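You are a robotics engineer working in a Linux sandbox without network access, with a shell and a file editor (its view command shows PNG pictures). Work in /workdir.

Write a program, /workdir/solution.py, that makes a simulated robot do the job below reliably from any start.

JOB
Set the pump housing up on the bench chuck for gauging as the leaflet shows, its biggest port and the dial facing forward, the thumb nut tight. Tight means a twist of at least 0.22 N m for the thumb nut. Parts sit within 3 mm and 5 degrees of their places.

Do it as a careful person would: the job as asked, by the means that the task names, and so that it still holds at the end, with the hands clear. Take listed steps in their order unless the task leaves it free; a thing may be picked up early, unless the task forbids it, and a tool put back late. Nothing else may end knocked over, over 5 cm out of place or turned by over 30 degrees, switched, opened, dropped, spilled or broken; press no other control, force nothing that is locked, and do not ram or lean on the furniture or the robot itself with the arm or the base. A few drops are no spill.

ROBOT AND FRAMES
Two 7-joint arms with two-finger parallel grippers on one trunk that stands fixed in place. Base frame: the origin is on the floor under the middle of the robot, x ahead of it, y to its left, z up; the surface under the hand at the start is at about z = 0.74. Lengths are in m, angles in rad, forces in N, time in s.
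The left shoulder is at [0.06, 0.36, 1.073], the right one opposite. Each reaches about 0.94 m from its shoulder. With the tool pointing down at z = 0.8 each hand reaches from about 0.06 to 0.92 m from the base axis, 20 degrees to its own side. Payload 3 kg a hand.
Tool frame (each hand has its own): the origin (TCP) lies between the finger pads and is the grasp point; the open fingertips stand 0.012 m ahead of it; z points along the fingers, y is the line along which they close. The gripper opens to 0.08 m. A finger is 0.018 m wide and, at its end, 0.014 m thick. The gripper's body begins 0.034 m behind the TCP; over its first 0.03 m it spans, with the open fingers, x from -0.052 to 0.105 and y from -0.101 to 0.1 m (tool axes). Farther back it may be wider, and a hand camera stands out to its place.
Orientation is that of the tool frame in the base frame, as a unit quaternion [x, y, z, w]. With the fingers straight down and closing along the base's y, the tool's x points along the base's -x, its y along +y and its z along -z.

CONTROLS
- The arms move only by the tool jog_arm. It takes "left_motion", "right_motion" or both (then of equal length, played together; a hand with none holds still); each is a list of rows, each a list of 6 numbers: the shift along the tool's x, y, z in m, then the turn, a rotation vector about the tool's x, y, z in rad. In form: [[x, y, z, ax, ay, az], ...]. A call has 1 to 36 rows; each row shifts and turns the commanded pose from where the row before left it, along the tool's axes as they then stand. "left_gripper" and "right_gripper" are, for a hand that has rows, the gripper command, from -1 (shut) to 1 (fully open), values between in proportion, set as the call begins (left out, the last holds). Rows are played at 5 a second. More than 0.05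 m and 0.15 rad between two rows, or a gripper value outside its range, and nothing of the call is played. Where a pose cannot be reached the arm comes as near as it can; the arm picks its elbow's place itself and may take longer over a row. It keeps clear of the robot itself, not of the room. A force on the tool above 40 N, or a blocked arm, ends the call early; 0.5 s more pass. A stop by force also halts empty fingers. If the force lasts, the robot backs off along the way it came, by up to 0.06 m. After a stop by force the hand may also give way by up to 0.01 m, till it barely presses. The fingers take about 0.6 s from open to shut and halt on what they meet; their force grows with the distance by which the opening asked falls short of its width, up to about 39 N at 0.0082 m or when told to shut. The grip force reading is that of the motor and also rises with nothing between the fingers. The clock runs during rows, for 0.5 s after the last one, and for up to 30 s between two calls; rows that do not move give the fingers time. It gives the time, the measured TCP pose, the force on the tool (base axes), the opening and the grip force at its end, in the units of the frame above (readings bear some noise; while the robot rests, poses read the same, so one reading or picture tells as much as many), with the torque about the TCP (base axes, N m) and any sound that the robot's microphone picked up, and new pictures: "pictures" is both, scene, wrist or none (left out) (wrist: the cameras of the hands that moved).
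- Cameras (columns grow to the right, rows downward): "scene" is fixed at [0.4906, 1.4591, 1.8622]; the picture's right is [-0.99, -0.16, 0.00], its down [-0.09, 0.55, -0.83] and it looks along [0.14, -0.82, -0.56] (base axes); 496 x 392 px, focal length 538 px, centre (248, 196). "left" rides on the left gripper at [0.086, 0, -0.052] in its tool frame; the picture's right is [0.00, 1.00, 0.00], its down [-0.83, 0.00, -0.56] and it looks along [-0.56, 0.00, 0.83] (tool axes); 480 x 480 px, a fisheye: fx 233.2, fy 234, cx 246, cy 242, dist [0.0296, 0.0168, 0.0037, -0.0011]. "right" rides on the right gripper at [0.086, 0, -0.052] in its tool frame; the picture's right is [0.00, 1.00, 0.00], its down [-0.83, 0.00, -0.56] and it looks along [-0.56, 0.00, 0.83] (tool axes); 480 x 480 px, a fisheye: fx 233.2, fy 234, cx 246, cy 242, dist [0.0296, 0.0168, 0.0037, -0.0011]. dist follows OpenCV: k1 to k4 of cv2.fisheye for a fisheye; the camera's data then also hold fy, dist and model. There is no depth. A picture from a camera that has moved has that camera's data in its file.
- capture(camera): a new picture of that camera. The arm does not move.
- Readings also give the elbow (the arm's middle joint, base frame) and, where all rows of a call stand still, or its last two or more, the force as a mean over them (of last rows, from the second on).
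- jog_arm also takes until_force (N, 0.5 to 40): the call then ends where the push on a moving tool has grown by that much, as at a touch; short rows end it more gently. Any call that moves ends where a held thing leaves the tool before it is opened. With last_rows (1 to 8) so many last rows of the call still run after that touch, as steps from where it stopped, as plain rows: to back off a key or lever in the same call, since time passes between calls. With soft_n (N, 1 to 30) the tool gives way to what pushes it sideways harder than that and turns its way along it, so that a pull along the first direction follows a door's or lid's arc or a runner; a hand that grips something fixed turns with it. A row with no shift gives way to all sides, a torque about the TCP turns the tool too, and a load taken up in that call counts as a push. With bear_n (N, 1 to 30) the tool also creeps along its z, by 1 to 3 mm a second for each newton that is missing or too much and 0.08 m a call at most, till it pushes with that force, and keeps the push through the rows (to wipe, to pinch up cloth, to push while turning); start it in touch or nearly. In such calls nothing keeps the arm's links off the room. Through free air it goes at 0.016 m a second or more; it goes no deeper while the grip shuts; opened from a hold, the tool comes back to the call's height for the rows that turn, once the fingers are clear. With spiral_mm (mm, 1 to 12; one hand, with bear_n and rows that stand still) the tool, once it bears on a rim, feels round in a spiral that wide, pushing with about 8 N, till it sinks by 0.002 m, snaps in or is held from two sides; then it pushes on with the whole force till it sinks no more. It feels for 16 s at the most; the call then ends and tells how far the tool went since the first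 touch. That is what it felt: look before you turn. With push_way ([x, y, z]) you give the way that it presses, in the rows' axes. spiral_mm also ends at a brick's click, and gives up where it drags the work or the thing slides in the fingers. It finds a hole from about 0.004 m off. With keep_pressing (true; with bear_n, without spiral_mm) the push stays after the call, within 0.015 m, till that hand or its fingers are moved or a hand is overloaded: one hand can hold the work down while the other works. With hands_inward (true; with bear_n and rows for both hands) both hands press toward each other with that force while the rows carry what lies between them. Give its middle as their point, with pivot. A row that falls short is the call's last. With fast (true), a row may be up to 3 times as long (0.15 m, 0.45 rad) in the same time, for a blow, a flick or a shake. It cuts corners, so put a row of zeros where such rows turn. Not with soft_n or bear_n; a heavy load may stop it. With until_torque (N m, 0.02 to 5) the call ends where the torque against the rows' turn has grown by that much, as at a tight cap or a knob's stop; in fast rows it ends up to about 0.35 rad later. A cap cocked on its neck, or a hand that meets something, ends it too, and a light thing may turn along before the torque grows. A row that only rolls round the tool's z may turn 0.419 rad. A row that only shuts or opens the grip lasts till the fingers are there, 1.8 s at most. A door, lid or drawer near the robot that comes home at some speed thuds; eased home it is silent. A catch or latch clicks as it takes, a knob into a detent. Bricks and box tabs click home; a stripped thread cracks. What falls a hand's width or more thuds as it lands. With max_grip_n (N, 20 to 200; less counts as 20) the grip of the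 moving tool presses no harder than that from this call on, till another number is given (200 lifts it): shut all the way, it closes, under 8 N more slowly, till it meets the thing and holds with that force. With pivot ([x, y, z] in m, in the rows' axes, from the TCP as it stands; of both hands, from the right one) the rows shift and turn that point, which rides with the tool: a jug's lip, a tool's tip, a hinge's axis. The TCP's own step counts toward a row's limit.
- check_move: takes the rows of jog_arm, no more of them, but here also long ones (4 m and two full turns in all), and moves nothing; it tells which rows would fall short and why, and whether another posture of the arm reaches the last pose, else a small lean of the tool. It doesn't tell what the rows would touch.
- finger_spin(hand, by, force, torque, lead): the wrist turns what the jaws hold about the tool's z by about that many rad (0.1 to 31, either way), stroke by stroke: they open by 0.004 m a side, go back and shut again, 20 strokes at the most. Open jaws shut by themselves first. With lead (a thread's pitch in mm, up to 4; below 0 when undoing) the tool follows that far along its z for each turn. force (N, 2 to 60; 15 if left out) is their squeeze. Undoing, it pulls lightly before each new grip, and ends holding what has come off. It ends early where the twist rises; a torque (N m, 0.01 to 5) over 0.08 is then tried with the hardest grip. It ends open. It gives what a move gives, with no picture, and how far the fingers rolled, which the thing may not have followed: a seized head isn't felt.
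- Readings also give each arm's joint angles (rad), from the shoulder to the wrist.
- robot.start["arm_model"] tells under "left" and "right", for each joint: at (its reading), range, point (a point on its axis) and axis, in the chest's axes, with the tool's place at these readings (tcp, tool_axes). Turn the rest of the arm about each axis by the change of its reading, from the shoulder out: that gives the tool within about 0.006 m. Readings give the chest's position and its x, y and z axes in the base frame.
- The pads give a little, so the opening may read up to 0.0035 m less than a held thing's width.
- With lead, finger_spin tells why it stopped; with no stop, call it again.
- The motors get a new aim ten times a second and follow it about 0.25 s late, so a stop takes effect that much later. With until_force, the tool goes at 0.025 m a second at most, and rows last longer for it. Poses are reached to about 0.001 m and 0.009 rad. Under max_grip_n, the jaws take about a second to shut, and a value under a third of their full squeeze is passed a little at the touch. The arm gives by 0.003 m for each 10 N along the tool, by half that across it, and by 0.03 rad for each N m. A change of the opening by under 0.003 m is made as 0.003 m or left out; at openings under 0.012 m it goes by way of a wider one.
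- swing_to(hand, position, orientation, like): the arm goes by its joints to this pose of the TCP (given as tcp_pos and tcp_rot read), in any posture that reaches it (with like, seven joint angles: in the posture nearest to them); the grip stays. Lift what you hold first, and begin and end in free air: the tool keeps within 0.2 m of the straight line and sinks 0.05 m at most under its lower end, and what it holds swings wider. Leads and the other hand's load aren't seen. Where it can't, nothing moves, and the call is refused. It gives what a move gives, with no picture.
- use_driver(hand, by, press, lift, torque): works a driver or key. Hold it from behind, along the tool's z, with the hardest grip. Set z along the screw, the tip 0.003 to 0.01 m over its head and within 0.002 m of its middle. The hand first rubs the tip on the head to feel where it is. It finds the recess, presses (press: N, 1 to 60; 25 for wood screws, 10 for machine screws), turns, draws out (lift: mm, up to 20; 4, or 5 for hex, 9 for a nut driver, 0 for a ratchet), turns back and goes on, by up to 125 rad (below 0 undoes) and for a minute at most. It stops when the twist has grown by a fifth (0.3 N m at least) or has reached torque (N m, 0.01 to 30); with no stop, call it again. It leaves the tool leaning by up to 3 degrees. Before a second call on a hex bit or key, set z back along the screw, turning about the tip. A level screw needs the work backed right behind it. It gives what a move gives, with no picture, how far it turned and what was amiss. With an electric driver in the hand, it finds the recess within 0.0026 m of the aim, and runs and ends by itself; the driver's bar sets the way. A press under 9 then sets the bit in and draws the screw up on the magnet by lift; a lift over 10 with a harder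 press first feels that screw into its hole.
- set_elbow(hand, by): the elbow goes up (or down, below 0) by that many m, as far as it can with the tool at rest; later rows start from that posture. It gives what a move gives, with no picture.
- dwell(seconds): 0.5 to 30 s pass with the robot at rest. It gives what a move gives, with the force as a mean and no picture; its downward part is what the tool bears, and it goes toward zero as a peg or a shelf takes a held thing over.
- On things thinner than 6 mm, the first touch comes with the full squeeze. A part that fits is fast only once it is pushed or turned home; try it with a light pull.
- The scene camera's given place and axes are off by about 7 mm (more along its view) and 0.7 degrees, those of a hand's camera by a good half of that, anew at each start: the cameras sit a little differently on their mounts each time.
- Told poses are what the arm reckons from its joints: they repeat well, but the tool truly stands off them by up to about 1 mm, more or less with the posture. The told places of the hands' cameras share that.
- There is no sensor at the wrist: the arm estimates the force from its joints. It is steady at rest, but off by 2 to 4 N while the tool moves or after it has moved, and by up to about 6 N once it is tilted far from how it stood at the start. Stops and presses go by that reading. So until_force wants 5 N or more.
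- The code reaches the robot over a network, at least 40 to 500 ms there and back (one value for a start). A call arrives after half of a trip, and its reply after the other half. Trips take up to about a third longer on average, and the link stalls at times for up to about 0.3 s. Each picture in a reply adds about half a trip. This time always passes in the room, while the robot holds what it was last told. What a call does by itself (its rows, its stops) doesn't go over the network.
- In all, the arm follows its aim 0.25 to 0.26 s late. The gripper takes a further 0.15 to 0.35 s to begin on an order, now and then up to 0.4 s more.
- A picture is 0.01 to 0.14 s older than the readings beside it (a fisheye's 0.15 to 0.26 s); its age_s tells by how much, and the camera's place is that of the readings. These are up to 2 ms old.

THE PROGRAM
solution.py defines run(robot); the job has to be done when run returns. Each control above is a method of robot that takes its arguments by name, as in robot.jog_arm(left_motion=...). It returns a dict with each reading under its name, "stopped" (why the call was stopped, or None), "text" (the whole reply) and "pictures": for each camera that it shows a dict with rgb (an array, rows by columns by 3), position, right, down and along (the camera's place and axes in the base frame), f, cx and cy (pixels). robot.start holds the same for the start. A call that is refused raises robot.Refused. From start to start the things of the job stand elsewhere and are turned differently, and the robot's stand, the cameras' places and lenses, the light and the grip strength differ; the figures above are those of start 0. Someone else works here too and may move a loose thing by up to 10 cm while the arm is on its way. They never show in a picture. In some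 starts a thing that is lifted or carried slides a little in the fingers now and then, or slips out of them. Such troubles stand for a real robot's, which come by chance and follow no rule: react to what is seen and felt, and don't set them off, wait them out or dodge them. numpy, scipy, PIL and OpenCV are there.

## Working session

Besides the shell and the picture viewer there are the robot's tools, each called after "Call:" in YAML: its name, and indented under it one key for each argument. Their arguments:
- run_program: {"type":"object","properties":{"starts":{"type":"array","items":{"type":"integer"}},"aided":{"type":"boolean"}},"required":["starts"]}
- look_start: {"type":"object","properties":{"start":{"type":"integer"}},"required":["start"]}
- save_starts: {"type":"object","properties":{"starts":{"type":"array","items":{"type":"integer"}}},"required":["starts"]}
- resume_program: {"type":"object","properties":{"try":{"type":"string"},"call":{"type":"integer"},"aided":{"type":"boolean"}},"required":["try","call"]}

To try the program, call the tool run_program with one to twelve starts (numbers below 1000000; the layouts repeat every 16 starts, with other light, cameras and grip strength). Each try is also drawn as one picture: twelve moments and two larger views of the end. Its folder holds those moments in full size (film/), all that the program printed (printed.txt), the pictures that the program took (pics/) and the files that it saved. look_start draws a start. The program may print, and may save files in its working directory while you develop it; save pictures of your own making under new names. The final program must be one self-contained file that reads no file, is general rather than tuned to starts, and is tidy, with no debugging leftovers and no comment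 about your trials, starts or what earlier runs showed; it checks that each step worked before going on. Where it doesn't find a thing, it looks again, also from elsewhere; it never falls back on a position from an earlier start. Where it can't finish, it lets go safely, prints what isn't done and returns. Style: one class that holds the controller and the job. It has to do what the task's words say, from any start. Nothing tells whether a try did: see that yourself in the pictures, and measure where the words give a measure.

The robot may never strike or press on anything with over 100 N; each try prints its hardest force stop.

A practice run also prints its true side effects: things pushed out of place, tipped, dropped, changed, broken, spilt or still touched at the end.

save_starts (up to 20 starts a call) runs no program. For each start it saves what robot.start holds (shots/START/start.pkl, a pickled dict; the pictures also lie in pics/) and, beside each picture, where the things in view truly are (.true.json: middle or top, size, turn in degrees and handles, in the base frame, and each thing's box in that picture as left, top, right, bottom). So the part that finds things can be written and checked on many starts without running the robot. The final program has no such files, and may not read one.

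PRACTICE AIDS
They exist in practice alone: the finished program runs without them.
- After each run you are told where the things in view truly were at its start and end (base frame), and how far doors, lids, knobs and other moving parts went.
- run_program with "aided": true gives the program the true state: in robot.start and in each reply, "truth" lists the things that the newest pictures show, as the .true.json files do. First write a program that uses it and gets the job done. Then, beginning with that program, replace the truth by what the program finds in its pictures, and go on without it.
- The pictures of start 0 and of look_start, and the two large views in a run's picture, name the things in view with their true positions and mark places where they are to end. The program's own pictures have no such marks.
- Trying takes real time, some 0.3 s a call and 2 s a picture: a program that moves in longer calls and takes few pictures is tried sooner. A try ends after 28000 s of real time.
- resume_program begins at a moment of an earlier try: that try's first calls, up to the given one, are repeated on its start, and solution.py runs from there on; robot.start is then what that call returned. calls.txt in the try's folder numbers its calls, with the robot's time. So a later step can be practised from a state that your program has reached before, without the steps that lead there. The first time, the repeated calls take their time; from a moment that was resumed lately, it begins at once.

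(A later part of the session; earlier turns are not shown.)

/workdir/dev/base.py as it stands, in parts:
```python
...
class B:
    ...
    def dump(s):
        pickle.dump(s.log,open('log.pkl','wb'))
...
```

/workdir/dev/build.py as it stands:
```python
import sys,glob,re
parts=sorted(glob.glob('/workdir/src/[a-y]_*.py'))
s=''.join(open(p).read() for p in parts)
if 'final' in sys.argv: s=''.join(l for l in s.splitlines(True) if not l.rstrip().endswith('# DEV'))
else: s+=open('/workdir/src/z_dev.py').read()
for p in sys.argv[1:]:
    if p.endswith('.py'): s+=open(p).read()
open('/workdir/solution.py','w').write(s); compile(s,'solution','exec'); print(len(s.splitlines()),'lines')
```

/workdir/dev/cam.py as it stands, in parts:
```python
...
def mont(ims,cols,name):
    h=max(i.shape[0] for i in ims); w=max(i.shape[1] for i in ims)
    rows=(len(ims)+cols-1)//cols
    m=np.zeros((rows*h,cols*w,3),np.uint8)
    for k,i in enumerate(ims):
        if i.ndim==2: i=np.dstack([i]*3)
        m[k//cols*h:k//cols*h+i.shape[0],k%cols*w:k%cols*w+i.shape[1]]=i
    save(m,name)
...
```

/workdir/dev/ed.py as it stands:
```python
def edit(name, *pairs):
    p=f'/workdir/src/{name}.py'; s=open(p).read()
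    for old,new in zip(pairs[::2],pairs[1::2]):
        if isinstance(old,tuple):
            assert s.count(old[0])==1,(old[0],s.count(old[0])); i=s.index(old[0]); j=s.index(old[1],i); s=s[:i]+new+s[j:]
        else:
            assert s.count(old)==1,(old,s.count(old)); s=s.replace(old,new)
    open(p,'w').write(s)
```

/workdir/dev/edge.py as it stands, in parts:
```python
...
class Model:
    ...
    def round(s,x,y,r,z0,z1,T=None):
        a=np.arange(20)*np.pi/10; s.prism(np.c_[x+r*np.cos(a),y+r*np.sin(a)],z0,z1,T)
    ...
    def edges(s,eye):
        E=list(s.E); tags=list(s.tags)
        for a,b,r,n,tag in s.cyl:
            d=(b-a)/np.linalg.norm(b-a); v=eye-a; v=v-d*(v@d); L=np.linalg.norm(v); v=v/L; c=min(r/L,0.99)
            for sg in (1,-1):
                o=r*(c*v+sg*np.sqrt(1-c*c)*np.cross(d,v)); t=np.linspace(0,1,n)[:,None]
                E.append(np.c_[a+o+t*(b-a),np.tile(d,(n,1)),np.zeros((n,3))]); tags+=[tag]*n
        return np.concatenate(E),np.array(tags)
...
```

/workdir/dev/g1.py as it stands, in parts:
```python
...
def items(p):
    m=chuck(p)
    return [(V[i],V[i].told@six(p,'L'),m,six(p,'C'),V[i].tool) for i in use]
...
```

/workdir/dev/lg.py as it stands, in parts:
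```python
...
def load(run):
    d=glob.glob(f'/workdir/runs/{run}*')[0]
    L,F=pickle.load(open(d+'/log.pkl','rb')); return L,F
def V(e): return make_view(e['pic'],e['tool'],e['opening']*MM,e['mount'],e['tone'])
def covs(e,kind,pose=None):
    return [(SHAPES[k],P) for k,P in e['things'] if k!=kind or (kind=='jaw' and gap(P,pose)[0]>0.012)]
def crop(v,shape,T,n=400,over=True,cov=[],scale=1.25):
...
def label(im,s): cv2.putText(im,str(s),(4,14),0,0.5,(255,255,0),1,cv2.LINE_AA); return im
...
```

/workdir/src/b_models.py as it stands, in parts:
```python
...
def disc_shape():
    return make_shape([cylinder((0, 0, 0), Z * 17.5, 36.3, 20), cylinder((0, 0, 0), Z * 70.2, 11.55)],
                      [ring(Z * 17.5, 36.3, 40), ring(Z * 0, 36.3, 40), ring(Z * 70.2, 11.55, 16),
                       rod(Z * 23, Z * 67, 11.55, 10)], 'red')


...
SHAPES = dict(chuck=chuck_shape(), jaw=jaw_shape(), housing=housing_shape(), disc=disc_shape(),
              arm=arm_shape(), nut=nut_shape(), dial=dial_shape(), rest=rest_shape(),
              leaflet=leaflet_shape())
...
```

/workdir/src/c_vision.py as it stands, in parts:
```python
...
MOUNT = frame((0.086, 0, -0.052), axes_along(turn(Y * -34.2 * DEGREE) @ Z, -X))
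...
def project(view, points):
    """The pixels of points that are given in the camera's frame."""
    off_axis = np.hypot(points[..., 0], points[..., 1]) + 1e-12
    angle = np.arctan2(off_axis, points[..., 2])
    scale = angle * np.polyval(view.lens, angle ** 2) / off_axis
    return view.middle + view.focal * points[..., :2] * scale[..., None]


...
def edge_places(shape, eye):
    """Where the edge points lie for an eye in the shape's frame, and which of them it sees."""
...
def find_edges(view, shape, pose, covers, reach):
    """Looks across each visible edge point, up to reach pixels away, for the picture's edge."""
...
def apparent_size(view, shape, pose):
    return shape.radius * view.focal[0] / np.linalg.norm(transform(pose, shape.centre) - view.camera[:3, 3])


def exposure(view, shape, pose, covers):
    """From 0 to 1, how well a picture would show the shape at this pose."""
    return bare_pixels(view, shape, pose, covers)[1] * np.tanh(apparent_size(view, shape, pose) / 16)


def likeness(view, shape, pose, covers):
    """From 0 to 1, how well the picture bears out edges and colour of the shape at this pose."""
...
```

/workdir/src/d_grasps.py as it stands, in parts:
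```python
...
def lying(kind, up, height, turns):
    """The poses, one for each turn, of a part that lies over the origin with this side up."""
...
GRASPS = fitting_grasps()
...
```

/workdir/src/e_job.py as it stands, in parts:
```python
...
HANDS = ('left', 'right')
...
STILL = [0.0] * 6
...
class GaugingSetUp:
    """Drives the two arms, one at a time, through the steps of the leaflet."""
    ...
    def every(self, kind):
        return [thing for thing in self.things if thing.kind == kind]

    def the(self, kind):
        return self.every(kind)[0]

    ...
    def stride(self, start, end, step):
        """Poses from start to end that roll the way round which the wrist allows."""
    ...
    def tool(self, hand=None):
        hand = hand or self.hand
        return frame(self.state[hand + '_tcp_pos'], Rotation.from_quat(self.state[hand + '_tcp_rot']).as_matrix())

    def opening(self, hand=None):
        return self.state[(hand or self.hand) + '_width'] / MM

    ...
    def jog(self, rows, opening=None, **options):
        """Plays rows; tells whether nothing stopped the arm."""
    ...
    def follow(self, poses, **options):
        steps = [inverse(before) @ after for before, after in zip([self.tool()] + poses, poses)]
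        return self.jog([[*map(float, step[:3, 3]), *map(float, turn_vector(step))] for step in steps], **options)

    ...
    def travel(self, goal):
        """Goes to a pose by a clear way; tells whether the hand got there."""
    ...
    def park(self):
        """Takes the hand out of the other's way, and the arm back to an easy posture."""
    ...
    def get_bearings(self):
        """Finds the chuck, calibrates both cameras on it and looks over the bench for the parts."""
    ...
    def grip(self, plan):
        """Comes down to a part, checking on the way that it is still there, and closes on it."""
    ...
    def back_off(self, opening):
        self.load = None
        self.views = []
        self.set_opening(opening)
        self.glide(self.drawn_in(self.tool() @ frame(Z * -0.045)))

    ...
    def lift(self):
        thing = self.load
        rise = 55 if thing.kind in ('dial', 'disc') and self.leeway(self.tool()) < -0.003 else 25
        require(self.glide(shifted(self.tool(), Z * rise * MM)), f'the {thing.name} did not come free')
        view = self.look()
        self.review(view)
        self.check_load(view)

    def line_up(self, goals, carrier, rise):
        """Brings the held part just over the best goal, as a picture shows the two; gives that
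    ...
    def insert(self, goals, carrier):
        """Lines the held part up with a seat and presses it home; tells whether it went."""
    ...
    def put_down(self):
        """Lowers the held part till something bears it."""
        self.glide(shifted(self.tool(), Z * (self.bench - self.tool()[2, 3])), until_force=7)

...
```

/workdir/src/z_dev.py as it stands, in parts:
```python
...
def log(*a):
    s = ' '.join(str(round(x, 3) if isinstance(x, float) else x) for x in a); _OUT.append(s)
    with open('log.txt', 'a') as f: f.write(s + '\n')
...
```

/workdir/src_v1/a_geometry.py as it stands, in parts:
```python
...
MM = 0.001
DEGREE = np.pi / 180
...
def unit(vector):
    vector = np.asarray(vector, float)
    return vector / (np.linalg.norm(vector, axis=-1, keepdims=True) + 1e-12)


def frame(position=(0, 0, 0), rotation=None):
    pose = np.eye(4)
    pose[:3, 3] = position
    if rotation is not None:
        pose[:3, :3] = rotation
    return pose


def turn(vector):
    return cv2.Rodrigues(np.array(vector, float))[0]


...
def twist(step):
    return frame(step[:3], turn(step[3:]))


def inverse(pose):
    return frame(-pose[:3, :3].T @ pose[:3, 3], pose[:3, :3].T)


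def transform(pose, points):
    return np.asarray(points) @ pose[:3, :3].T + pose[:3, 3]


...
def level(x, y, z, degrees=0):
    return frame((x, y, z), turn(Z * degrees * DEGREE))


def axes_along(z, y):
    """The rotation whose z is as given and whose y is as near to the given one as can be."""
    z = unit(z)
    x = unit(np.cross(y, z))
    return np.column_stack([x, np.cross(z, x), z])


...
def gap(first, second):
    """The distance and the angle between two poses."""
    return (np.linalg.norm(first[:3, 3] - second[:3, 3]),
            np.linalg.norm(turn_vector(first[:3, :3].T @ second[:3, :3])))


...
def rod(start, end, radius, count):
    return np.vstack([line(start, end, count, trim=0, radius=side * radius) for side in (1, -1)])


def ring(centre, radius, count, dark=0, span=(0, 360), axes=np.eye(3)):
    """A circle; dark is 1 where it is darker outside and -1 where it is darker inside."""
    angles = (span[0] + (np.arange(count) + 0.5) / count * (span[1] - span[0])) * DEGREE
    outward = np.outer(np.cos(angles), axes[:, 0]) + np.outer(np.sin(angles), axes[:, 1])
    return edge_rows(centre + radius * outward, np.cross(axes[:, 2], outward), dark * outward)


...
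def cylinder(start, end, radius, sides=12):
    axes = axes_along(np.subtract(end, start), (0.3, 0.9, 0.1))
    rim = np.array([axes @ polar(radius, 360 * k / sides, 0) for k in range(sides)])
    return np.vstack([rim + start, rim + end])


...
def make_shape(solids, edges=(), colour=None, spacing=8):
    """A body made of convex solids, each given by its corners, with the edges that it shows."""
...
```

View /workdir/pics/a.png

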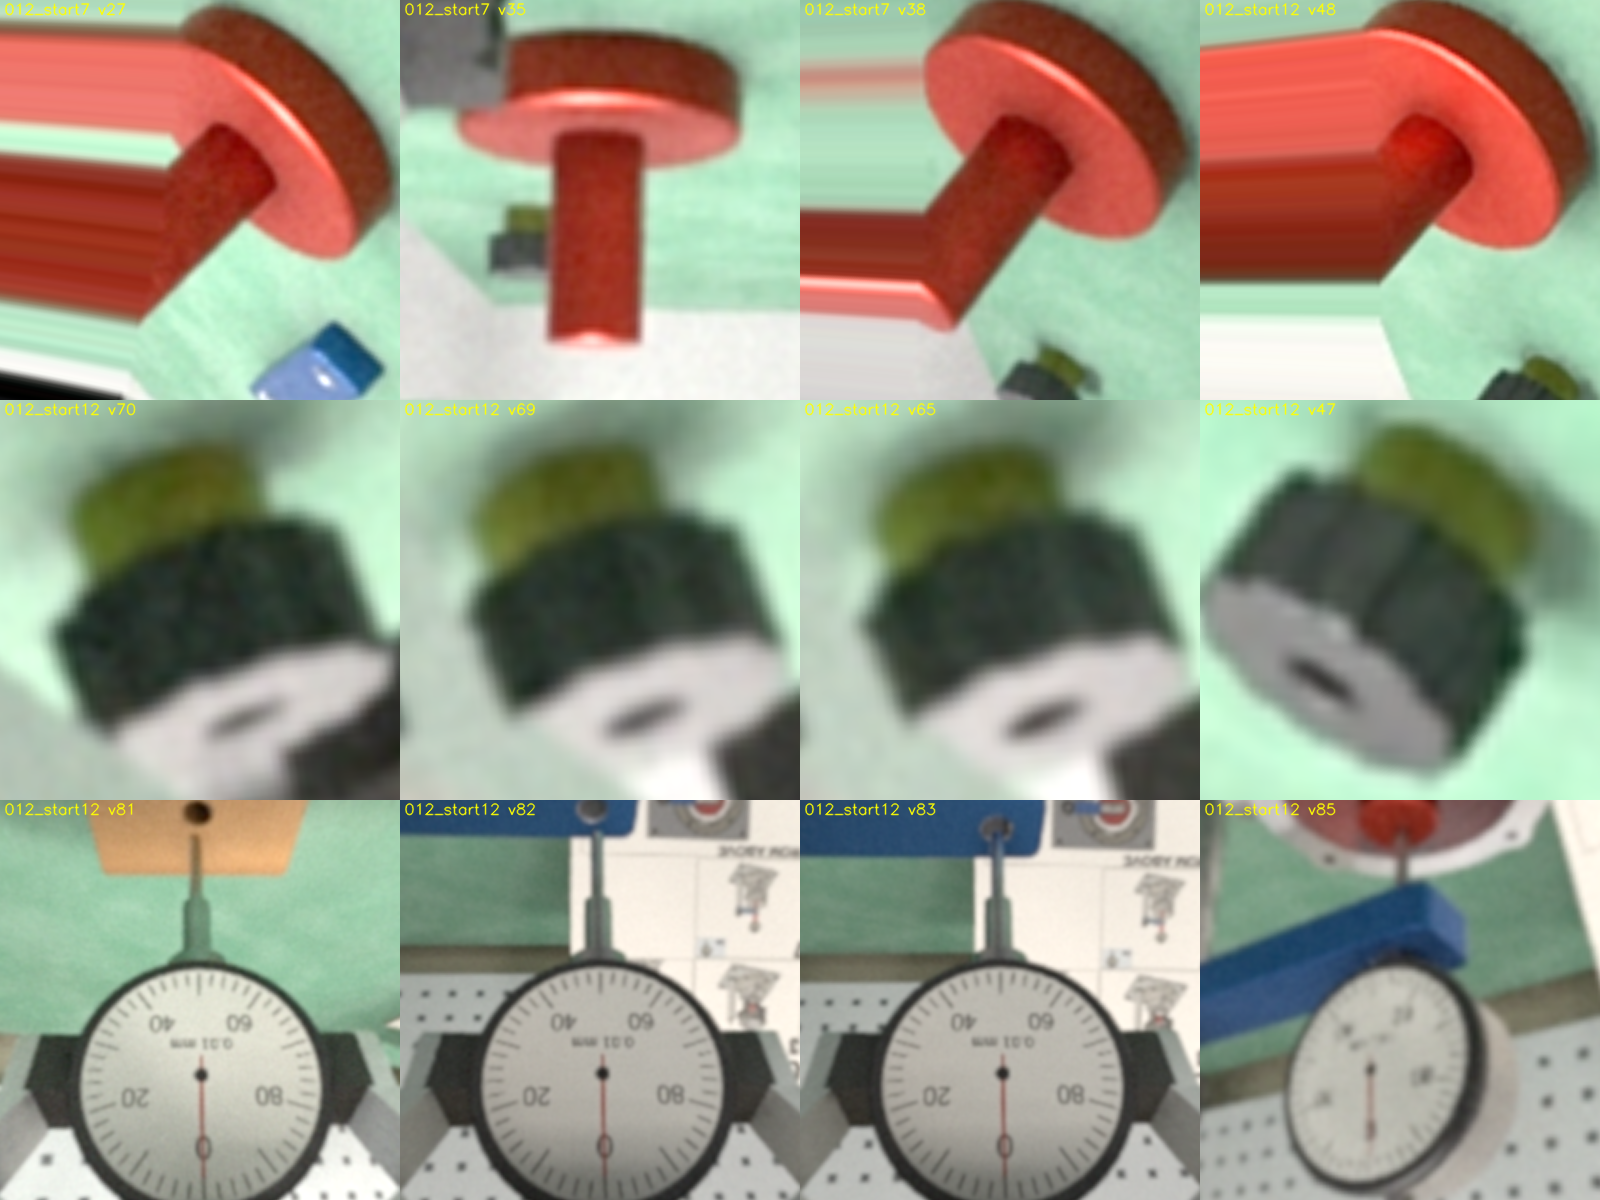

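```bash
cd /workdir/dev; cat > pf.py <<'E'
# multi-view fit of model parameters. groups: list of (pose, spread(6, mm/deg), [(view, covers)])
from lg import *
def pfit(make,p,sig,groups,rounds=((4,1.5),(3,1),(3,.8),(2.5,.5),(2,.5))):
    keys=list(sig); n=len(keys); x=np.zeros(n+6*len(groups))
    sp=np.r_[[sig[k] for k in keys],np.concatenate([np.multiply(g[1],(MM,)*3+(DEGREE,)*3) for g in groups])]
    def P(x): return {**p,**{k:p[k]+x[i] for i,k in enumerate(keys)}}
    def pose(x,j): return groups[j][0]@twist(x[n+6*j:n+6*j+6])
    for reach,tol in rounds:
        sh=make(P(x)); shs=[make(P(x+0.01*np.eye(len(x))[i])) for i in range(n)]
        rows=[];res=[];W=[];IDX=[]
        for j,g in enumerate(groups):
            for v,cov in g[2]:
                T=pose(x,j); m=find_edges(v,sh,T,cov,reach)
                if m is None: continue
                eye=transform(inverse(T),v.camera[:3,3]); pl=edge_places(sh,eye)[0]
                idx=np.array([np.argmin(((pl-q)**2).sum(1)) for q in m.places])
                f=lambda s,T:(project(v,transform(inverse(v.camera)@T,edge_places(s,eye)[0][idx]))*m.across).sum(1)-m.goal
                r=f(sh,T); J=np.zeros((len(r),len(x)))
                for i in range(n): J[:,i]=(f(shs[i],T)-r)/0.01
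                for i in range(n+6*j,n+6*j+6): J[:,i]=(f(sh,pose(x+1e-6*np.eye(len(x))[i],j))-r)/1e-6
                rows.append(J);res.append(r);W.append(m.weight);IDX.append(idx)
        J=np.vstack(rows);r=np.concatenate(res);w=np.concatenate(W);idx=np.concatenate(IDX);K=np.diag((1.2/sp)**2);st=np.zeros(len(x))
        for _ in range(6):
            t=w/(1+((r+J@st)/tol)**2); st=-np.linalg.solve(J.T@(J*t[:,None])+K,J.T@(t*r)+K@x)
        x=x+st
    print({k:round(P(x)[k],2) for k in keys})
    r=r+J@st
    q=w*np.exp(-.5*(r/.8)**2)
    if hasattr(sh,'tags'):
        for tag in dict.fromkeys(sh.tags):
            s=np.array(sh.tags)[idx]==tag
            if s.any(): print('  ',tag,s.sum(),'q %.2f'%q[s].mean(),end=';')
        print()
    return P(x),[pose(x,j) for j in range(len(groups))]
def tagged(solids,edges,colour,spacing=50):
    s=make_shape(solids,list(edges.values()),colour,spacing); s.tags=[k for k,e in edges.items() for _ in e]; return s
def standing_groups(kind,runs,minsize=25,spread=(3,3,0.3,0.2,0.2,3),maxz=0.75):
    G=[]
    for run in runs:
        L,F=load(run); sh=SHAPES[kind]
        for hand in HANDS:
            T0=next(T for e in L for kd,T in e['things'] if kd==kind); vs=[]
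            for e in L:
                now=[T for kd,T in e['things'] if kd==kind]
                if now and gap(now[0],T0)[0]>0.006: break
                if e['hand']==hand and not np.allclose(e['mount'],MOUNT):
                    v=V(e); cov=covs(e,kind,T0)
                    if apparent_size(v,sh,T0)>minsize and exposure(v,sh,T0,cov)>0.5: vs.append((v,cov))
            if vs: G.append((T0,spread,vs))
    return G
def fit_groups(kind,runs,minsize,spread=(2,2,2,2,2,2)):
    G=[]
    for run in runs:
        L,F=load(run)
        for k,kd,T,sc in F:
            if kd==kind and apparent_size(V(L[k]),SHAPES[kind],T)>minsize: G.append((T,spread,[(V(L[k]),covs(L[k],kind,T))]))
    return G
def show_groups(sh,G,poses,n=12,scale=1.0,name='a'):
    ims=[(apparent_size(v,sh,T),label(crop(v,sh,T,400,True,cov,scale),'%.2f'%likeness(v,sh,T,cov))) for g,T in zip(G,poses) for v,cov in g[2]]
    ims.sort(key=lambda x:-x[0]); ims=ims[::max(1,len(ims)//n)]
    mont([i for _,i in ims[:n]],4,name)
E
cat > m1.py <<'E'
from pf import *
R=('012_start7','012_start12')
def make(p):
    return tagged([np.vstack([cylinder(Z*p['zb'],Z*p['zt'],p['rt'],20),cylinder(Z*0,Z*1,p['rb']-p['zb'],20)]),cylinder((0,0,0),Z*p['h'],p['rs'])],
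      dict(top=ring(Z*p['zt'],p['rt'],40),bot=ring(Z*p['zb'],p['rb'],40),cap=ring(Z*p['h'],p['rc'],16),stem=rod(Z*23,Z*67,p['rs'],10),root=ring(Z*p['zr'],p['rs']+0.1,16),side=rod(Z*6,Z*14,p['rt'],3)),'red')
G=standing_groups('disc',R)+fit_groups('disc',R,90); print([len(g[2]) for g in G])
p=dict(zb=2,zt=17.5,rt=36.3,rb=36,h=70.2,rs=11.55,rc=11.5,zr=18)
p,poses=pfit(make,p,{k:2 for k in p},G)
for g,T in zip(G,poses): print(((T-g[0])[:3,3]*1e3).round(1),T[2,3].round(4),end=' ')
show_groups(make(p),G,poses)
E
python3 m1.py
```

```text
[10, 1, 11, 4, 1, 1, 1, 1, 1, 1, 1, 1, 1]
{'zb': np.float64(2.55), 'zt': np.float64(17.83), 'rt': np.float64(36.19), 'rb': np.float64(36.05), 'h': np.float64(70.08), 'rs': np.float64(11.79), 'rc': np.float64(11.61), 'zr': np.float64(19.1)}
   top 966 q 0.82;   bot 559 q 0.72;   cap 364 q 0.75;   stem 501 q 0.81;   root 309 q 0.78;   side 175 q 0.87;
[-0.2  0.3  0.1] 0.7393 [-0.   1.2  0. ] 0.7392 [-0.1 -0.8 -0.3] 0.7378 [ 2.3 -0.8  0.2] 0.7384 [ 0.2 -0.1 -0.1] 0.7642 [ 0.1 -0.1  0.2] 0.9306 [ 0.4 -0.2 -0.1] 0.9202 [ 0.4 -0.1 -0.1] 0.9258 [ 0.9 -0.4  0.1] 0.9202 [ 0.2 -0.2  0.2] 0.9242 [-0.1 -0.3  0.7] 0.764 [ 0.2 -0.2 -0. ] 0.9328 [ 0.1 -0.2  0.1] 0.9227 
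```

View /workdir/pics/a.png

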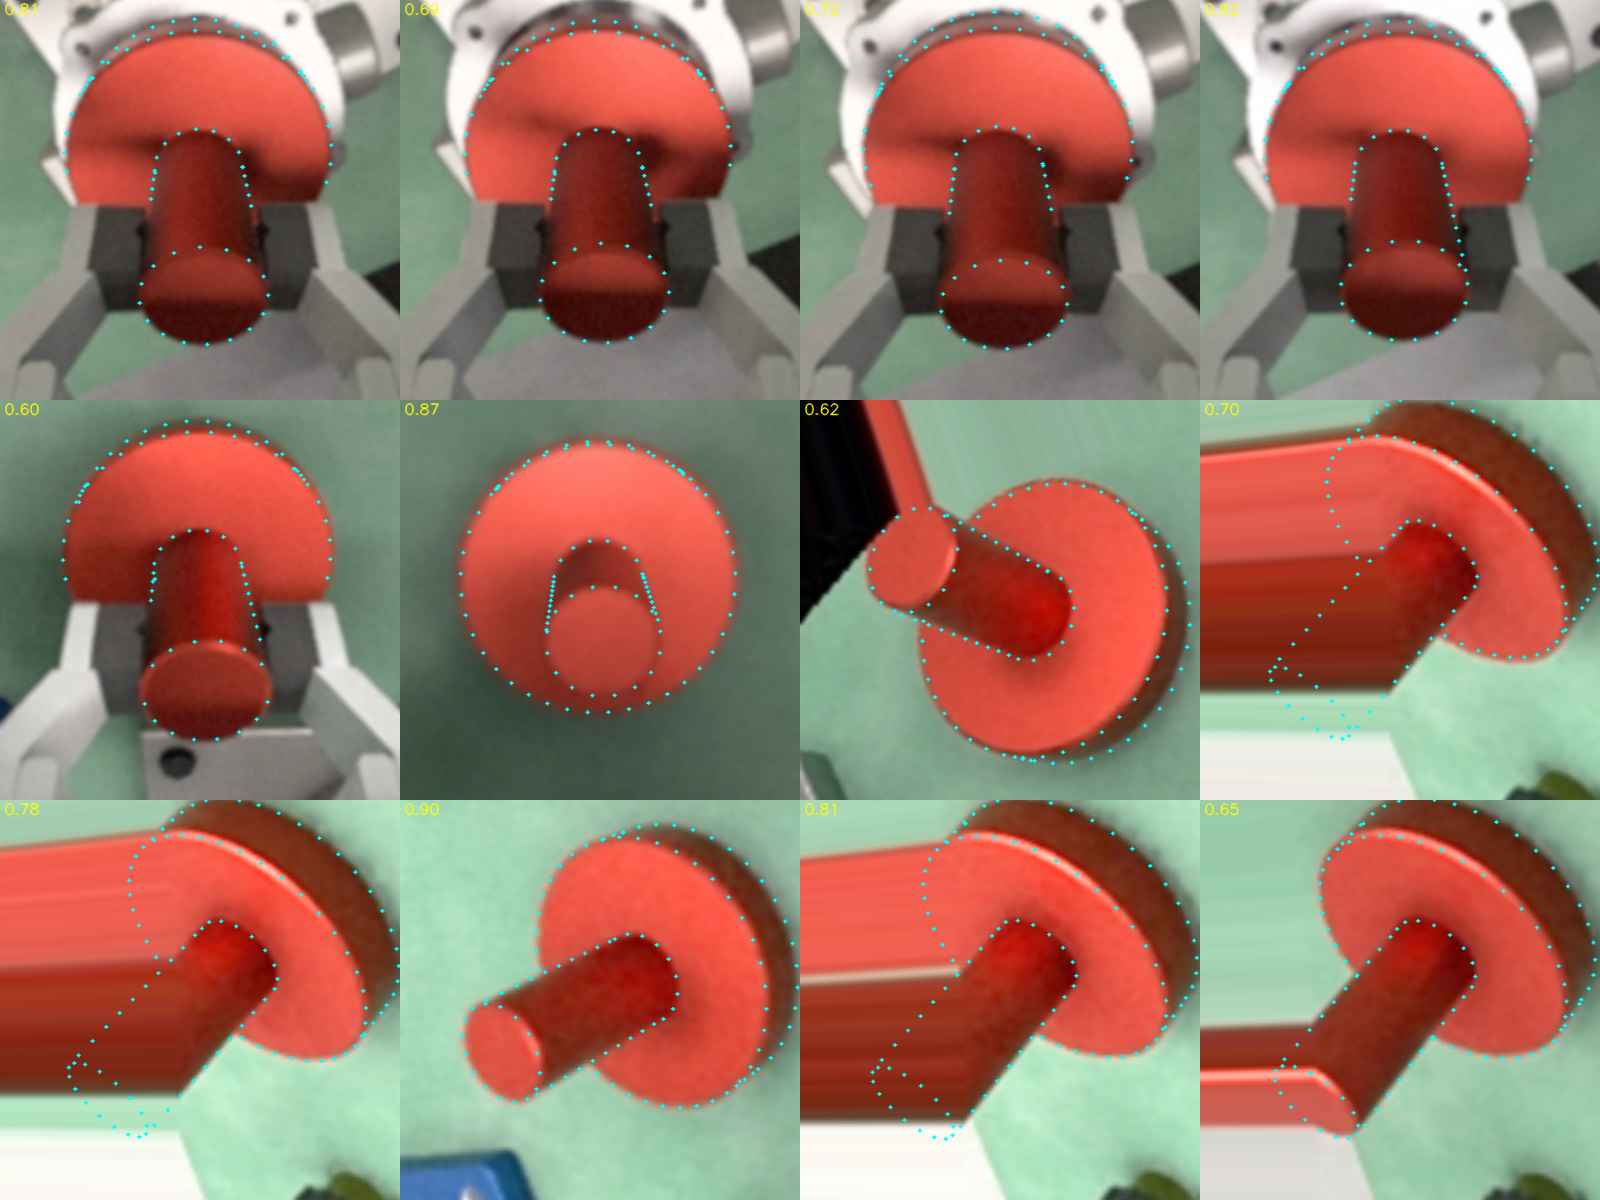

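```bash
cd /workdir/dev; python3 - <<'E'
import re
s=open('pf.py').read()
s=s.replace("            if vs: G.append((T0,spread,vs))","""            if vs:
                bench=next(T for e in L if e['hand']==hand and not np.allclose(e['mount'],MOUNT) for kd,T in e['things'] if kd=='chuck')[2,3]
                G.append((level(*T0[:2,3],bench+lying(kind,Z,0,[0])[0][2,3],np.degrees(np.arctan2(T0[1,0],T0[0,0]))),spread,vs))""")
s=s.replace("print({k:round(P(x)[k],2) for k in keys})","print({k:float(round(P(x)[k],2)) for k in keys})")
open('pf.py','w').write(s)
E
python3 m1.py; echo
python3 - <<'E'
import sys; sys.path.insert(0,'/workdir/dev')
from pf import *
R=('012_start7','012_start12')
G=standing_groups('dial',R,minsize=45)+fit_groups('dial',R,120); print([len(g[2]) for g in G])
sh=SHAPES['dial']
ims=[(apparent_size(v,sh,g[0]),crop(v,sh,g[0],400,False,cov,0.85)) for g in G for v,cov in g[2]]
ims.sort(key=lambda x:-x[0]); mont([i for _,i in ims[::2][:12]],4,'a')
E
```

```text
[10, 1, 11, 4, 1, 1, 1, 1, 1, 1, 1, 1, 1]
{'zb': 1.71, 'zt': 16.94, 'rt': 36.1, 'rb': 36.05, 'h': 69.22, 'rs': 11.78, 'rc': 11.61, 'zr': 18.25}
   top 968 q 0.83;   bot 564 q 0.73;   cap 363 q 0.75;   stem 494 q 0.80;   root 309 q 0.79;   side 175 q 0.86;
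[-0.2  0.3  0.2] 0.7401 [-0.1  1.3  0. ] 0.7398 [ 0.  -0.6 -0.3] 0.7389 [ 2.  -0.8 -0.2] 0.7408 [ 0.3 -0.3  0.8] 0.7651 [ 0.2 -0.2  1.1] 0.9315 [ 0.5 -0.2  0.8] 0.921 [ 0.5 -0.3  0.7] 0.9267 [ 0.8 -0.4  0.8] 0.9209 [ 0.3 -0.2  1.1] 0.9251 [-0.5 -0.2  1.5] 0.7648 [ 0.4 -0.2  0.9] 0.9338 [ 0.2 -0.2  1. ] 0.9236 
[4, 2, 1, 1, 1]
```

View /workdir/pics/a.png

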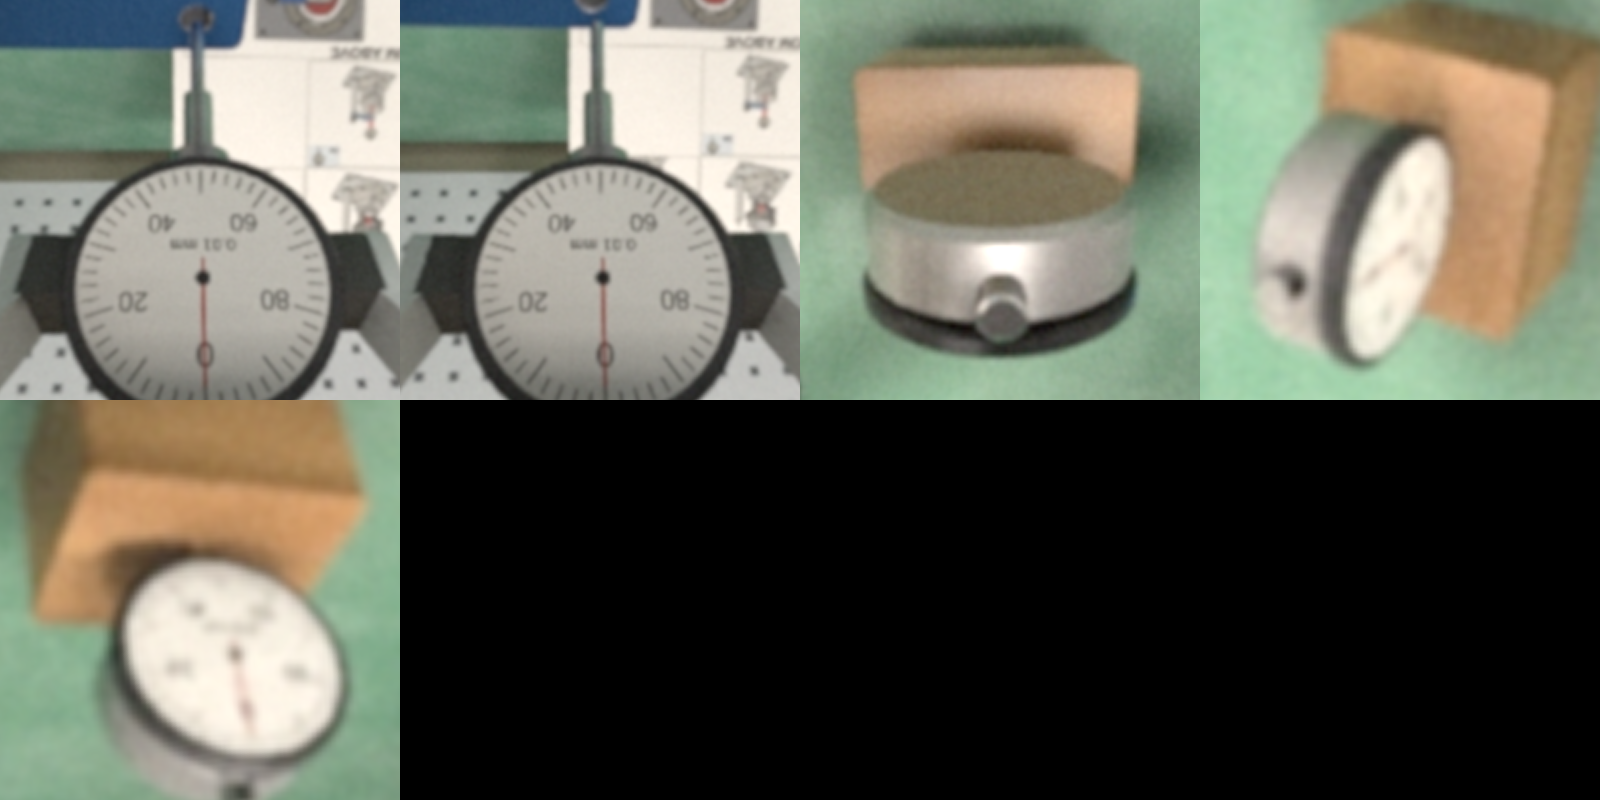

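```bash
cd /workdir/dev; grep -n "def look_pose" -A14 base.py; grep -n "def tool\|^DOWN\|def Rx" -A2 base.py; grep -h "" ../runs/006_start13/printed.txt | head -20; grep -n "PLAN\|calibr" ../runs/012_start12/log.txt; tail -3 ../runs/012_start12/calls.txt
```

```text
36:    def look_pose(s,target,along,dist,right=None):
37-        along=np.array(along,float); along/=np.linalg.norm(along)
38-        if right is None: right=np.array([0,1.,0])
39-        right=np.array(right,float); right=right-along*(right@along); right/=np.linalg.norm(right)
40-        Rc=np.array([right,np.cross(along,right),along]).T
41-        u,_,v=np.linalg.svd(Rc@CAM_R.T); R=u@v
42-        return np.array(target)-along*dist-R@CAM_P,R
43-    def cam_at(s,cp,R):
44-        return np.array(cp)-R@CAM_P
45-    def snap(s,h):
46-        r=s.r.capture(camera=h); return r
47-    def shot(s,h,tag=''):
48-        r=s.r.capture(camera=h)
49-        pic=r['pictures'][h]
50-        if not hasattr(s,'log'): s.log=[]
5:DOWN=np.diag([-1.,1,-1])
6-def Rz(a): return Rot.from_rotvec([0,0,a]).as_matrix()
7-def Ry(a): return Rot.from_rotvec([0,a,0]).as_matrix()
8:def Rx(a): return Rot.from_rotvec([a,0,0]).as_matrix()
9-class B:
10-    def __init__(s,robot):
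--
55:def tool(yaw=0,pitch=0,roll=0):
56-    return Rz(np.radians(yaw))@Ry(-np.radians(pitch))@Rx(np.radians(roll))@DOWN
57-def lean(R,az,deg):
{'left': {'at': [0.11257, -0.3564, 0.15132, 2.24432, 0.05393, 1.24983, 0.23806], 'range': [[-2.86234, 2.86234], [-1.72788, 1.72788], [-2.86234, 2.86234], [0.10472, 3.03687], [-2.86234, 2.86234], [-0.57596, 3.12414], [-3.64774, 2.07694]], 'point': [[0.06, 0.36, 0.0], [0.06, 0.36, 0.0], [-0.0496, 0.3724, 0.2961], [0.025, 0.3514, 0.3246], [0.4034, 0.2553, 0.2818], [0.4034, 0.2553, 0.2818], [0.489, 0.2347, 0.1749]], 'axis': [[0.0, 0.0, -1.0], [0.1124, 0.9937, 0.0], [0.3467, -0.0392, -0.9372], [0.2515, 0.9664, 0.0526], [-0.9226, 0.223, 0.3149], [0.2354, 0.9719, 0.0015], [-0.001, -0.0013, 1.0]], 'slides': [False, False, False, False, False, False, False], 'tcp': [0.4891, 0.2348, 0.0749], 'tool_axes': [[-1.0, -0.0005, -0.001], [-0.0005, 1.0, 0.0013], [0.001, 0.0013, -1.0]]}, 'right': {'at': [0.14975, -0.32987, 0.09809, 2.12249, 0.03211, 1.34896, 0.23649], 'range': [[-2.86234, 2.86234], [-1.72788, 1.72788], [-2.86234, 2.86234], [0.10472, 3.03687], [-2.86234, 2.86234], [-0.57596, 3.12414], [-3.64774, 2.07694]], 'point': [[0.06, -0.36, 0.0], [0.06, -0.36, 0.0], [-0.0412, -0.3753, 0.299], [0.0344, -0.3557, 0.3256], [0.4156, -0.2615, 0.321], [0.4156, -0.2615, 0.321], [0.5011, -0.241, 0.2139]], 'axis': [[0.0, 0.0, 1.0], [-0.1493, 0.9888, 0.0], [-0.3204, -0.0484, 0.9461], [-0.2401, 0.9702, -0.0317], [0.9483, 0.2275, -0.2212], [-0.2333, 0.9724, -0.0004], [-0.001, -0.0007, -1.0]], 'slides': [False, False, False, False, False, False, False], 'tcp': [0.501, -0.2411, 0.1139], 'tool_axes': [[-1.0, 0.0009, 0.001], [0.0009, 1.0, -0.0007], [-0.001, -0.0007, -1.0]]}}
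move left [0.55 0.12 1.  ] err mm [-1.1 -0.1  0.6] deg [0.23 0.   0.  ] F [0.2, -0.3, 0.3] w 0.0799 None t 1.6
[ 0.55       -0.07588954  1.15315835] [[ 0.00000000e+00 -1.00000000e+00 -9.59799406e-17]
 [-7.17621090e-01  0.00000000e+00  6.96433752e-01]
 [-6.96433752e-01  1.11022302e-16 -7.17621090e-01]]
move right [ 0.55   -0.0759  1.1532] err mm [ 0.1 -0.5 -0.2] deg [ 0.21 -0.15 -0.06] F [1.3, 2.0, -0.2] w 0.0799 None t 5.6
move left [0.55 0.12 1.  ] err mm [ 0.2 -0.5  0. ] deg [ 0.11 -0.11  0.  ] F [0.0, -0.9, 0.2] w 0.0799 None t 6.3
move left [0.55 0.12 1.  ] err mm [ 0.2  0.6 -0.2] deg [-0.11  0.46  0.  ] F [0.6, -0.8, 1.3] w 0.0799 None t 7.7
move left [0.55 0.12 1.  ] err mm [ 0.3 -0.5  0. ] deg [ 0.11 -0.11  0.  ] F [0.3, -1.1, 1.8] w 0.0799 None t 8.6
move left [0.55 0.12 1.  ] err mm [-0.1  0.3  0.2] deg [ 0.    0.   -0.18] F [0.3, -2.0, -1.4] w 0.0799 None t 10.6
move left [0.55 0.12 1.  ] err mm [-0.3  0.7  0.1] deg [-0.16 -0.    0.32] F [-0.7, -1.0, 0.4] w 0.0799 None t 13.1
move left [0.55 0.12 1.  ] err mm [-0.1  0.2  0.3] deg [ 0.11 -0.04 -0.03] F [-0.3, -0.6, -0.1] w 0.0799 None t 15.0
move left [0.55 0.12 1.  ] err mm [-0.1  0.   0.4] deg [ 0.08 -0.08 -0.22] F [-0.4, -1.5, -0.4] w 0.0799 None t 16.8
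move left [0.55 0.12 1.  ] err mm [ 0.1 -0.5  0.1] deg [ 0.13 -0.22  0.21] F [1.4, -0.9, -0.1] w 0.0799 None t 20.4
move left [0.55 0.12 1.  ] err mm [ 0.1 -0.2  0.2] deg [-0.4  -0.1   0.11] F [0.2, -1.4, -0.4] w 0.0799 None t 23.4
move left [0.55 0.12 1.  ] err mm [ 0.  -0.2  0.5] deg [0.23 0.34 0.03] F [0.5, -1.0, -1.1] w 0.0799 None t 27.6
move left [0.55 0.12 1.  ] err mm [-0.1  0.  -0.2] deg [ 0.16 -0.   -0.16] F [0.3, 0.1, -0.1] w 0.0799 None t 30.2
move left [0.55 0.12 1.  ] err mm [-0.2 -0.1 -0.2] deg [ 0.04 -0.11 -0.08] F [0.9, -0.8, 0.1] w 0.0799 None t 32.3
move left [0.55 0.12 1.  ] err mm [-0.4  0.  -0.6] deg [ 0.    0.   -0.11] F [2.4, 0.4, 0.5] w 0.0799 None t 34.2
move left [0.55 0.12 1.07] err mm [ 0.5 -0.1 -0.1] deg [-0.27  0.24  0.1 ] F [4.5, 0.4, -1.4] w 0.0799 None t 37.8
9:calibrated right 6 [-3.89  1.34 -4.36 -3.22  6.07 -3.72] (760.7 19.7 740.9 yaw -0.0 up[-0.0 -0.0 1.00]) 0.752
17:calibrated left 6 [ 2.97 -1.75 -9.28 -2.99  7.96 -0.57] (760.3 20.5 739.2 yaw -0.2 up[0.1 -0.2 1.00]) 0.82
42:PLAN jaw left True 0.85 pick (0.553 0.098 0.756 cam 72 z[0.10 0.33]) place (0.726 0.020 0.830 cam -0 z[0.34 0.00]) t 69.9
52:PLAN jaw left True 1.05 pick (0.554 0.101 0.756 cam -107 z[-0.05 -0.17]) place (0.776 0.046 0.832 cam 60 z[0.09 0.15]) t 117.0
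73:PLAN jaw left True 0.85 pick (0.581 0.196 0.757 cam 105 z[-0.09 0.33]) place (0.726 0.020 0.830 cam -0 z[0.34 0.00]) t 151.4
84:PLAN jaw left True 0.85 pick (0.617 0.138 0.757 cam 111 z[-0.12 0.32]) place (0.726 0.020 0.830 cam -0 z[0.34 0.00]) t 161.7
105:PLAN jaw left False 2.09 pick (0.854 0.226 0.755 cam 169 z[0.17 -0.03]) place (0.774 0.223 0.755 cam -120 z[0.09 0.15]) t 194.4
135:PLAN jaw left True 0.92 pick (0.777 0.225 0.757 cam 149 z[0.16 -0.09]) place (0.776 -0.007 0.830 cam 120 z[0.09 -0.15]) t 271.8
175:PLAN housing left True 0.52 pick (0.708 0.391 0.818 cam -85 z[0.01 -0.17]) place (0.737 0.054 0.907 cam -145 z[-0.14 -0.10]) t 308.4
196:PLAN disc right True 0.56 pick (0.592 -0.087 0.800 cam 180 z[-0.34 0.00]) place (0.760 0.019 0.924 cam -30 z[0.30 -0.17]) t 340.1
219:PLAN arm right True 0.65 pick (0.721 -0.227 0.758 cam -56 z[-0.10 0.14]) place (0.761 -0.044 0.984 cam -90 z[0.00 0.17]) t 378.0
231:PLAN arm right True 0.65 pick (0.721 -0.227 0.758 cam -56 z[-0.10 0.14]) place (0.761 -0.044 0.984 cam -90 z[0.00 0.17]) t 400.1
252:PLAN nut right True 0.64 pick (0.600 -0.211 0.762 cam -90 z[-0.00 -0.00]) place (0.760 -0.078 1.001 cam -90 z[0.00 0.00]) t 430.6
277:PLAN dial right True 0.88 pick (0.846 -0.292 0.823 cam -162 z[0.33 0.10]) place (0.761 0.019 1.014 cam 180 z[0.34 0.00]) t 632.3
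258 673.5 s jog_arm
259 673.6 s capture
260 678.4 s jog_arm
```

```bash
cd /workdir/dev; cat > x_show.py <<'E'

def _show(robot):
    job = GaugingSetUp(robot); job.get_bearings(); shots = []
    DOWN = axes_along(-Z, Y)
    def go(hand, T):
        keep, load = job.hand, job.load
        job.hand = hand
        if hand != keep: job.load = None
        ok = job.follow(job.stride(job.tool(), T, 0.03)); job.jog([STILL] * 3)
        job.hand, job.load = keep, load
        return ok
    for kind in ('jaw', 'housing', 'disc', 'arm', 'nut', 'dial'):
      try:
        plans = [p for p in (job.plan([t], GRASPS[kind], [t.pose], 50) for t in job.every(kind)) if p]
        plan = min(plans, key=lambda p: p.cost); thing = plan.thing
        job.grip(plan); home = thing.pose.copy(); job.lift()
        hand = job.hand; other = HANDS[hand == 'left']; s = 1 if hand == 'left' else -1
        P = np.array([0.52, s * 0.10, 1.08]); c = transform(job.hold.grip, thing.shape.centre)
        def at(R): return frame(P - R @ c, R)
        job.travel(at(DOWN))
        def viewer(d):
            a = unit((0, s * 0.97, -0.05)); r = np.array([-s, 0, 0.]); Rc = np.column_stack([r, np.cross(a, r), a])
            go(other, frame(P - a * d, Rc) @ inverse(job.mount[other]))
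        def shot():
            pic = robot.capture(camera=other)['pictures'][other]
            shots.append(dict(kind=kind, pic=pic, tool=job.tool(other), opening=job.opening(other), mount=job.mount[other], tone=job.bench_tone[other],
                              pose=job.tool() @ job.hold.grip, holder=job.tool(), width=job.opening()))
        d = 0.16 + thing.shape.radius
        yaws = [s * a for a in (60, 0, -60, -120, -170)]
        if kind in ('housing', 'dial'):
            viewer(0.26)
            for yaw in yaws:
                go(hand, at(turn(Z * yaw * DEGREE) @ DOWN)); shot()
            go(hand, at(DOWN))
        for tilt in (45, 85):
            viewer(d + 0.06)
            go(hand, at(turn(X * -s * tilt * DEGREE) @ DOWN))
            viewer(d + (0.02 if tilt == 45 else -0.02))
            for yaw in yaws if kind in ('housing', 'dial', 'jaw') else yaws[1::2]:
                go(hand, at(turn(X * -s * tilt * DEGREE) @ turn(Z * yaw * DEGREE) @ DOWN)); shot()
        viewer(0.3)
        go(hand, at(DOWN))
        go(other, frame((0.48, -s * 0.4, job.bench + 0.36), DOWN))
        log('shown', kind, job.state['t'])
        if kind == 'dial':
            job.insert([home], job.the('rest'))
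        else:
            job.line_up([home], None, 10)
        job.put_down(); job.back_off(job.hold.opening)
      except RuntimeError as e:
        log('trouble', kind, e)
      _pickle.dump(shots, open('shots.pkl', 'wb'))
    job.park()
_run = _show
E
python3 - <<'E'
from ed import edit
edit('b_models',("def disc_shape():","def arm_shape"),'''def disc_shape():
    return make_shape([cylinder((0, 0, 0), Z * 17.2, 36.1, 20), cylinder((0, 0, 0), Z * 69.5, 11.75)],
                      [ring(Z * 17.2, 36.15, 40), ring(Z * 1.7, 36.1, 32), rod(Z * 6, Z * 14, 36.15, 3),
                       ring(Z * 18.3, 11.85, 16), ring(Z * 69.5, 11.6, 16), rod(Z * 23, Z * 66, 11.8, 10)], 'red')


''')
E
python3 build.py x_show.py
```

```text
1636 lines
```

Call:
run_program:
  starts: [0]
  aided: true

```text
start 0: the program ran to its end; ended at 545 s after 279 calls; force stops 0; side effects: none; picture: runs/013_start0/film.png
truly, at the start (base frame, m): top jaw middle [0.648, 0.136, 0.754], turned -103.0 degrees; top jaw middle [0.645, 0.24, 0.754], turned -100.0 degrees; top jaw middle [0.829, 0.204, 0.754], turned -87.0 degrees; pump housing middle [0.637, 0.36, 0.784], turned -83.0 degrees; setting disc middle [0.607, -0.072, 0.775], turned -71.0 degrees; gauge arm middle [0.696, -0.225, 0.747], turned -65.0 degrees; dial gauge middle [0.802, -0.271, 0.802], turned -81.0 degrees; thumb nut middle [0.665, -0.365, 0.754], turned -125.0 degrees
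truly, at the end (base frame, m): top jaw middle [0.649, 0.137, 0.754], turned -103.0 degrees; top jaw middle [0.645, 0.24, 0.754], turned -100.0 degrees; top jaw middle [0.829, 0.204, 0.754], turned -87.0 degrees; pump housing middle [0.637, 0.36, 0.784], turned -83.0 degrees; setting disc middle [0.607, -0.071, 0.775], turned -71.0 degrees; gauge arm middle [0.697, -0.226, 0.747], turned -65.0 degrees; dial gauge middle [0.802, -0.271, 0.802], turned -81.0 degrees; thumb nut middle [0.627, -0.365, 0.757], turned 21.0 degrees
real s 690 cpu 59 views 36
```

```bash
cd /workdir/dev; grep -v "view" ../runs/013_start0/log.txt | tail -45 | cut -c1-200; python3 - <<'E'
from pf import *
S=pickle.load(open('../runs/013_start0/shots.pkl','rb'))
from collections import Counter; print(Counter(s['kind'] for s in S))
ims=[label(crop(V(s),SHAPES['housing'],s['pose'],380,False,scale=0.85),i) for i,s in enumerate(S) if s['kind']=='housing']
mont(ims,5,'a')
E
```

```text
  LOST jaw fallen True
trouble jaw the top jaw slipped out of the fingers
 approach 0.82 (640.1 360.9 740.3 yaw 19.4 up[0.1 -0.0 1.00]) truth [0.637, 0.36, 0.784] yaw -83.0 tilt 0 d [3.7 0.9 0.3]
 approach 0.78 (640.2 360.9 740.6 yaw 19.4 up[0.2 -0.1 1.00]) truth [0.637, 0.36, 0.784] yaw -83.0 tilt 0 d [3.9 0.9 0.6]
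 gripped 11.7 39.0 [-0.23 -0.52 -0.41 | -0.1 0.2 -0.5]
  held 0.83 [-0.79 1.27 0.76 | -0.8 0.1 -1.4] 11.8
shown housing 248.0
   slid 0.24 -> 0.83 [13.81 0.33 1.45 | 0.1 10.8 -4.3]
  held 0.83 [0.00 0.00 0.00 | 0.0 -0.0 -0.0] 11.4
  hover [-14.34 5.94 9.28 | 4.2 9.5 3.0]
  held 0.85 [-0.05 -0.01 0.01 | 0.0 -0.0 -0.0] 11.4
  hover [-0.14 0.27 -0.33 | 0.4 0.4 0.1]
 approach 0.76 (606.8 -70.9 740.7 yaw 0.3 up[0.1 0.2 1.00]) truth [0.607, -0.072, 0.775] yaw -71.0 tilt 0 d [-0.1  1.2  0.5]
 approach 0.83 (606.7 -70.7 741.2 yaw 0.7 up[0.0 0.3 1.00]) truth [0.607, -0.072, 0.775] yaw -71.0 tilt 0 d [-0.3  1.5  1. ]
 gripped 23.7 38.8 [-0.53 -0.77 0.28 | -0.0 0.0 -0.3]
  held 0.78 [-0.54 -0.63 0.03 | 0.1 -0.6 -0.0] 23.7
shown disc 335.8
  held 0.77 [0.02 -0.77 0.21 | 0.2 -0.1 0.0] 23.7
  hover [0.46 0.24 7.81 | 0.2 -0.1 0.3]
  held 0.77 [0.01 -0.79 0.25 | 0.2 -0.1 0.0] 23.7
  hover [0.70 0.33 0.46 | 0.2 -0.1 -0.2]
 approach 0.94 (717.4 -268.6 740.7 yaw 115.5 up[-0.1 0.2 1.00]) truth [0.696, -0.225, 0.747] yaw -65.0 tilt 0 d [ 0.6 -0.   0.6]
 approach 0.85 (717.5 -268.5 740.1 yaw 115.5 up[-0.1 0.1 1.00]) truth [0.696, -0.225, 0.747] yaw -65.0 tilt 0 d [0.7 0.1 0. ]
 gripped 25.6 38.8 [-0.38 0.67 0.27 | 0.5 0.1 0.1]
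   slid 0.69 -> 0.8 [-2.98 -0.07 2.40 | 0.1 -3.3 -0.1]
  held 0.8 [0.00 0.00 0.00 | 0.0 0.0 0.0] 25.6
shown arm 420.4
  held 0.78 [0.00 0.00 0.00 | 0.0 0.0 0.0] 25.4
  hover [-0.82 -2.53 9.68 | -6.2 -2.5 0.1]
   slid 0.49 -> 0.61 [-1.69 0.02 1.60 | -0.3 1.0 -0.4]
   slid 0.61 -> 0.81 [-0.12 0.00 0.65 | -0.0 4.3 -0.0]
  held 0.81 [0.00 0.00 0.00 | 0.0 0.0 0.0] 25.3
  hover [-0.41 -0.35 -0.60 | -3.8 -1.9 -0.4]
  held 0.82 [0.00 -0.01 -0.04 | 0.0 -0.0 -0.0] 25.3
  hover [0.61 0.59 -0.67 | 0.2 -0.1 0.3]
 approach 0.75 (665.6 -365.3 739.3 yaw 0.0 up[-0.0 0.0 1.00]) truth [0.665, -0.365, 0.754] yaw -125.0 tilt 0 d [ 0.6 -0.3 -0.7]
 approach 0.66 (665.3 -365.6 739.1 yaw 0.0 up[-0.0 -0.0 1.00]) truth [0.665, -0.365, 0.754] yaw -125.0 tilt 0 d [ 0.3 -0.6 -0.9]
 gripped 33.3 38.4 [0.20 -0.19 0.51 | 0.1 -0.0 0.1]
  held 0.56 [0.05 -0.12 -0.42 | 0.1 0.1 -0.0] 33.3
shown nut 509.8
   stopped: stopped in row 18 (right hand): the held thing left the tool; the commanded pose is now the measured
  LOST nut fallen True
trouble nut the thumb nut slipped out of the fingers
 approach 0.54 (801.5 -270.4 822.8 yaw 13.4 up[-0.0 0.0 1.00]) truth [0.802, -0.271, 0.802] yaw -81.0 tilt 0 d [-0.9  0.5 -1.4]
trouble dial the fingers did not close on the dial gauge
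Counter({'housing': 15, 'disc': 4, 'arm': 4, 'nut': 4})
```

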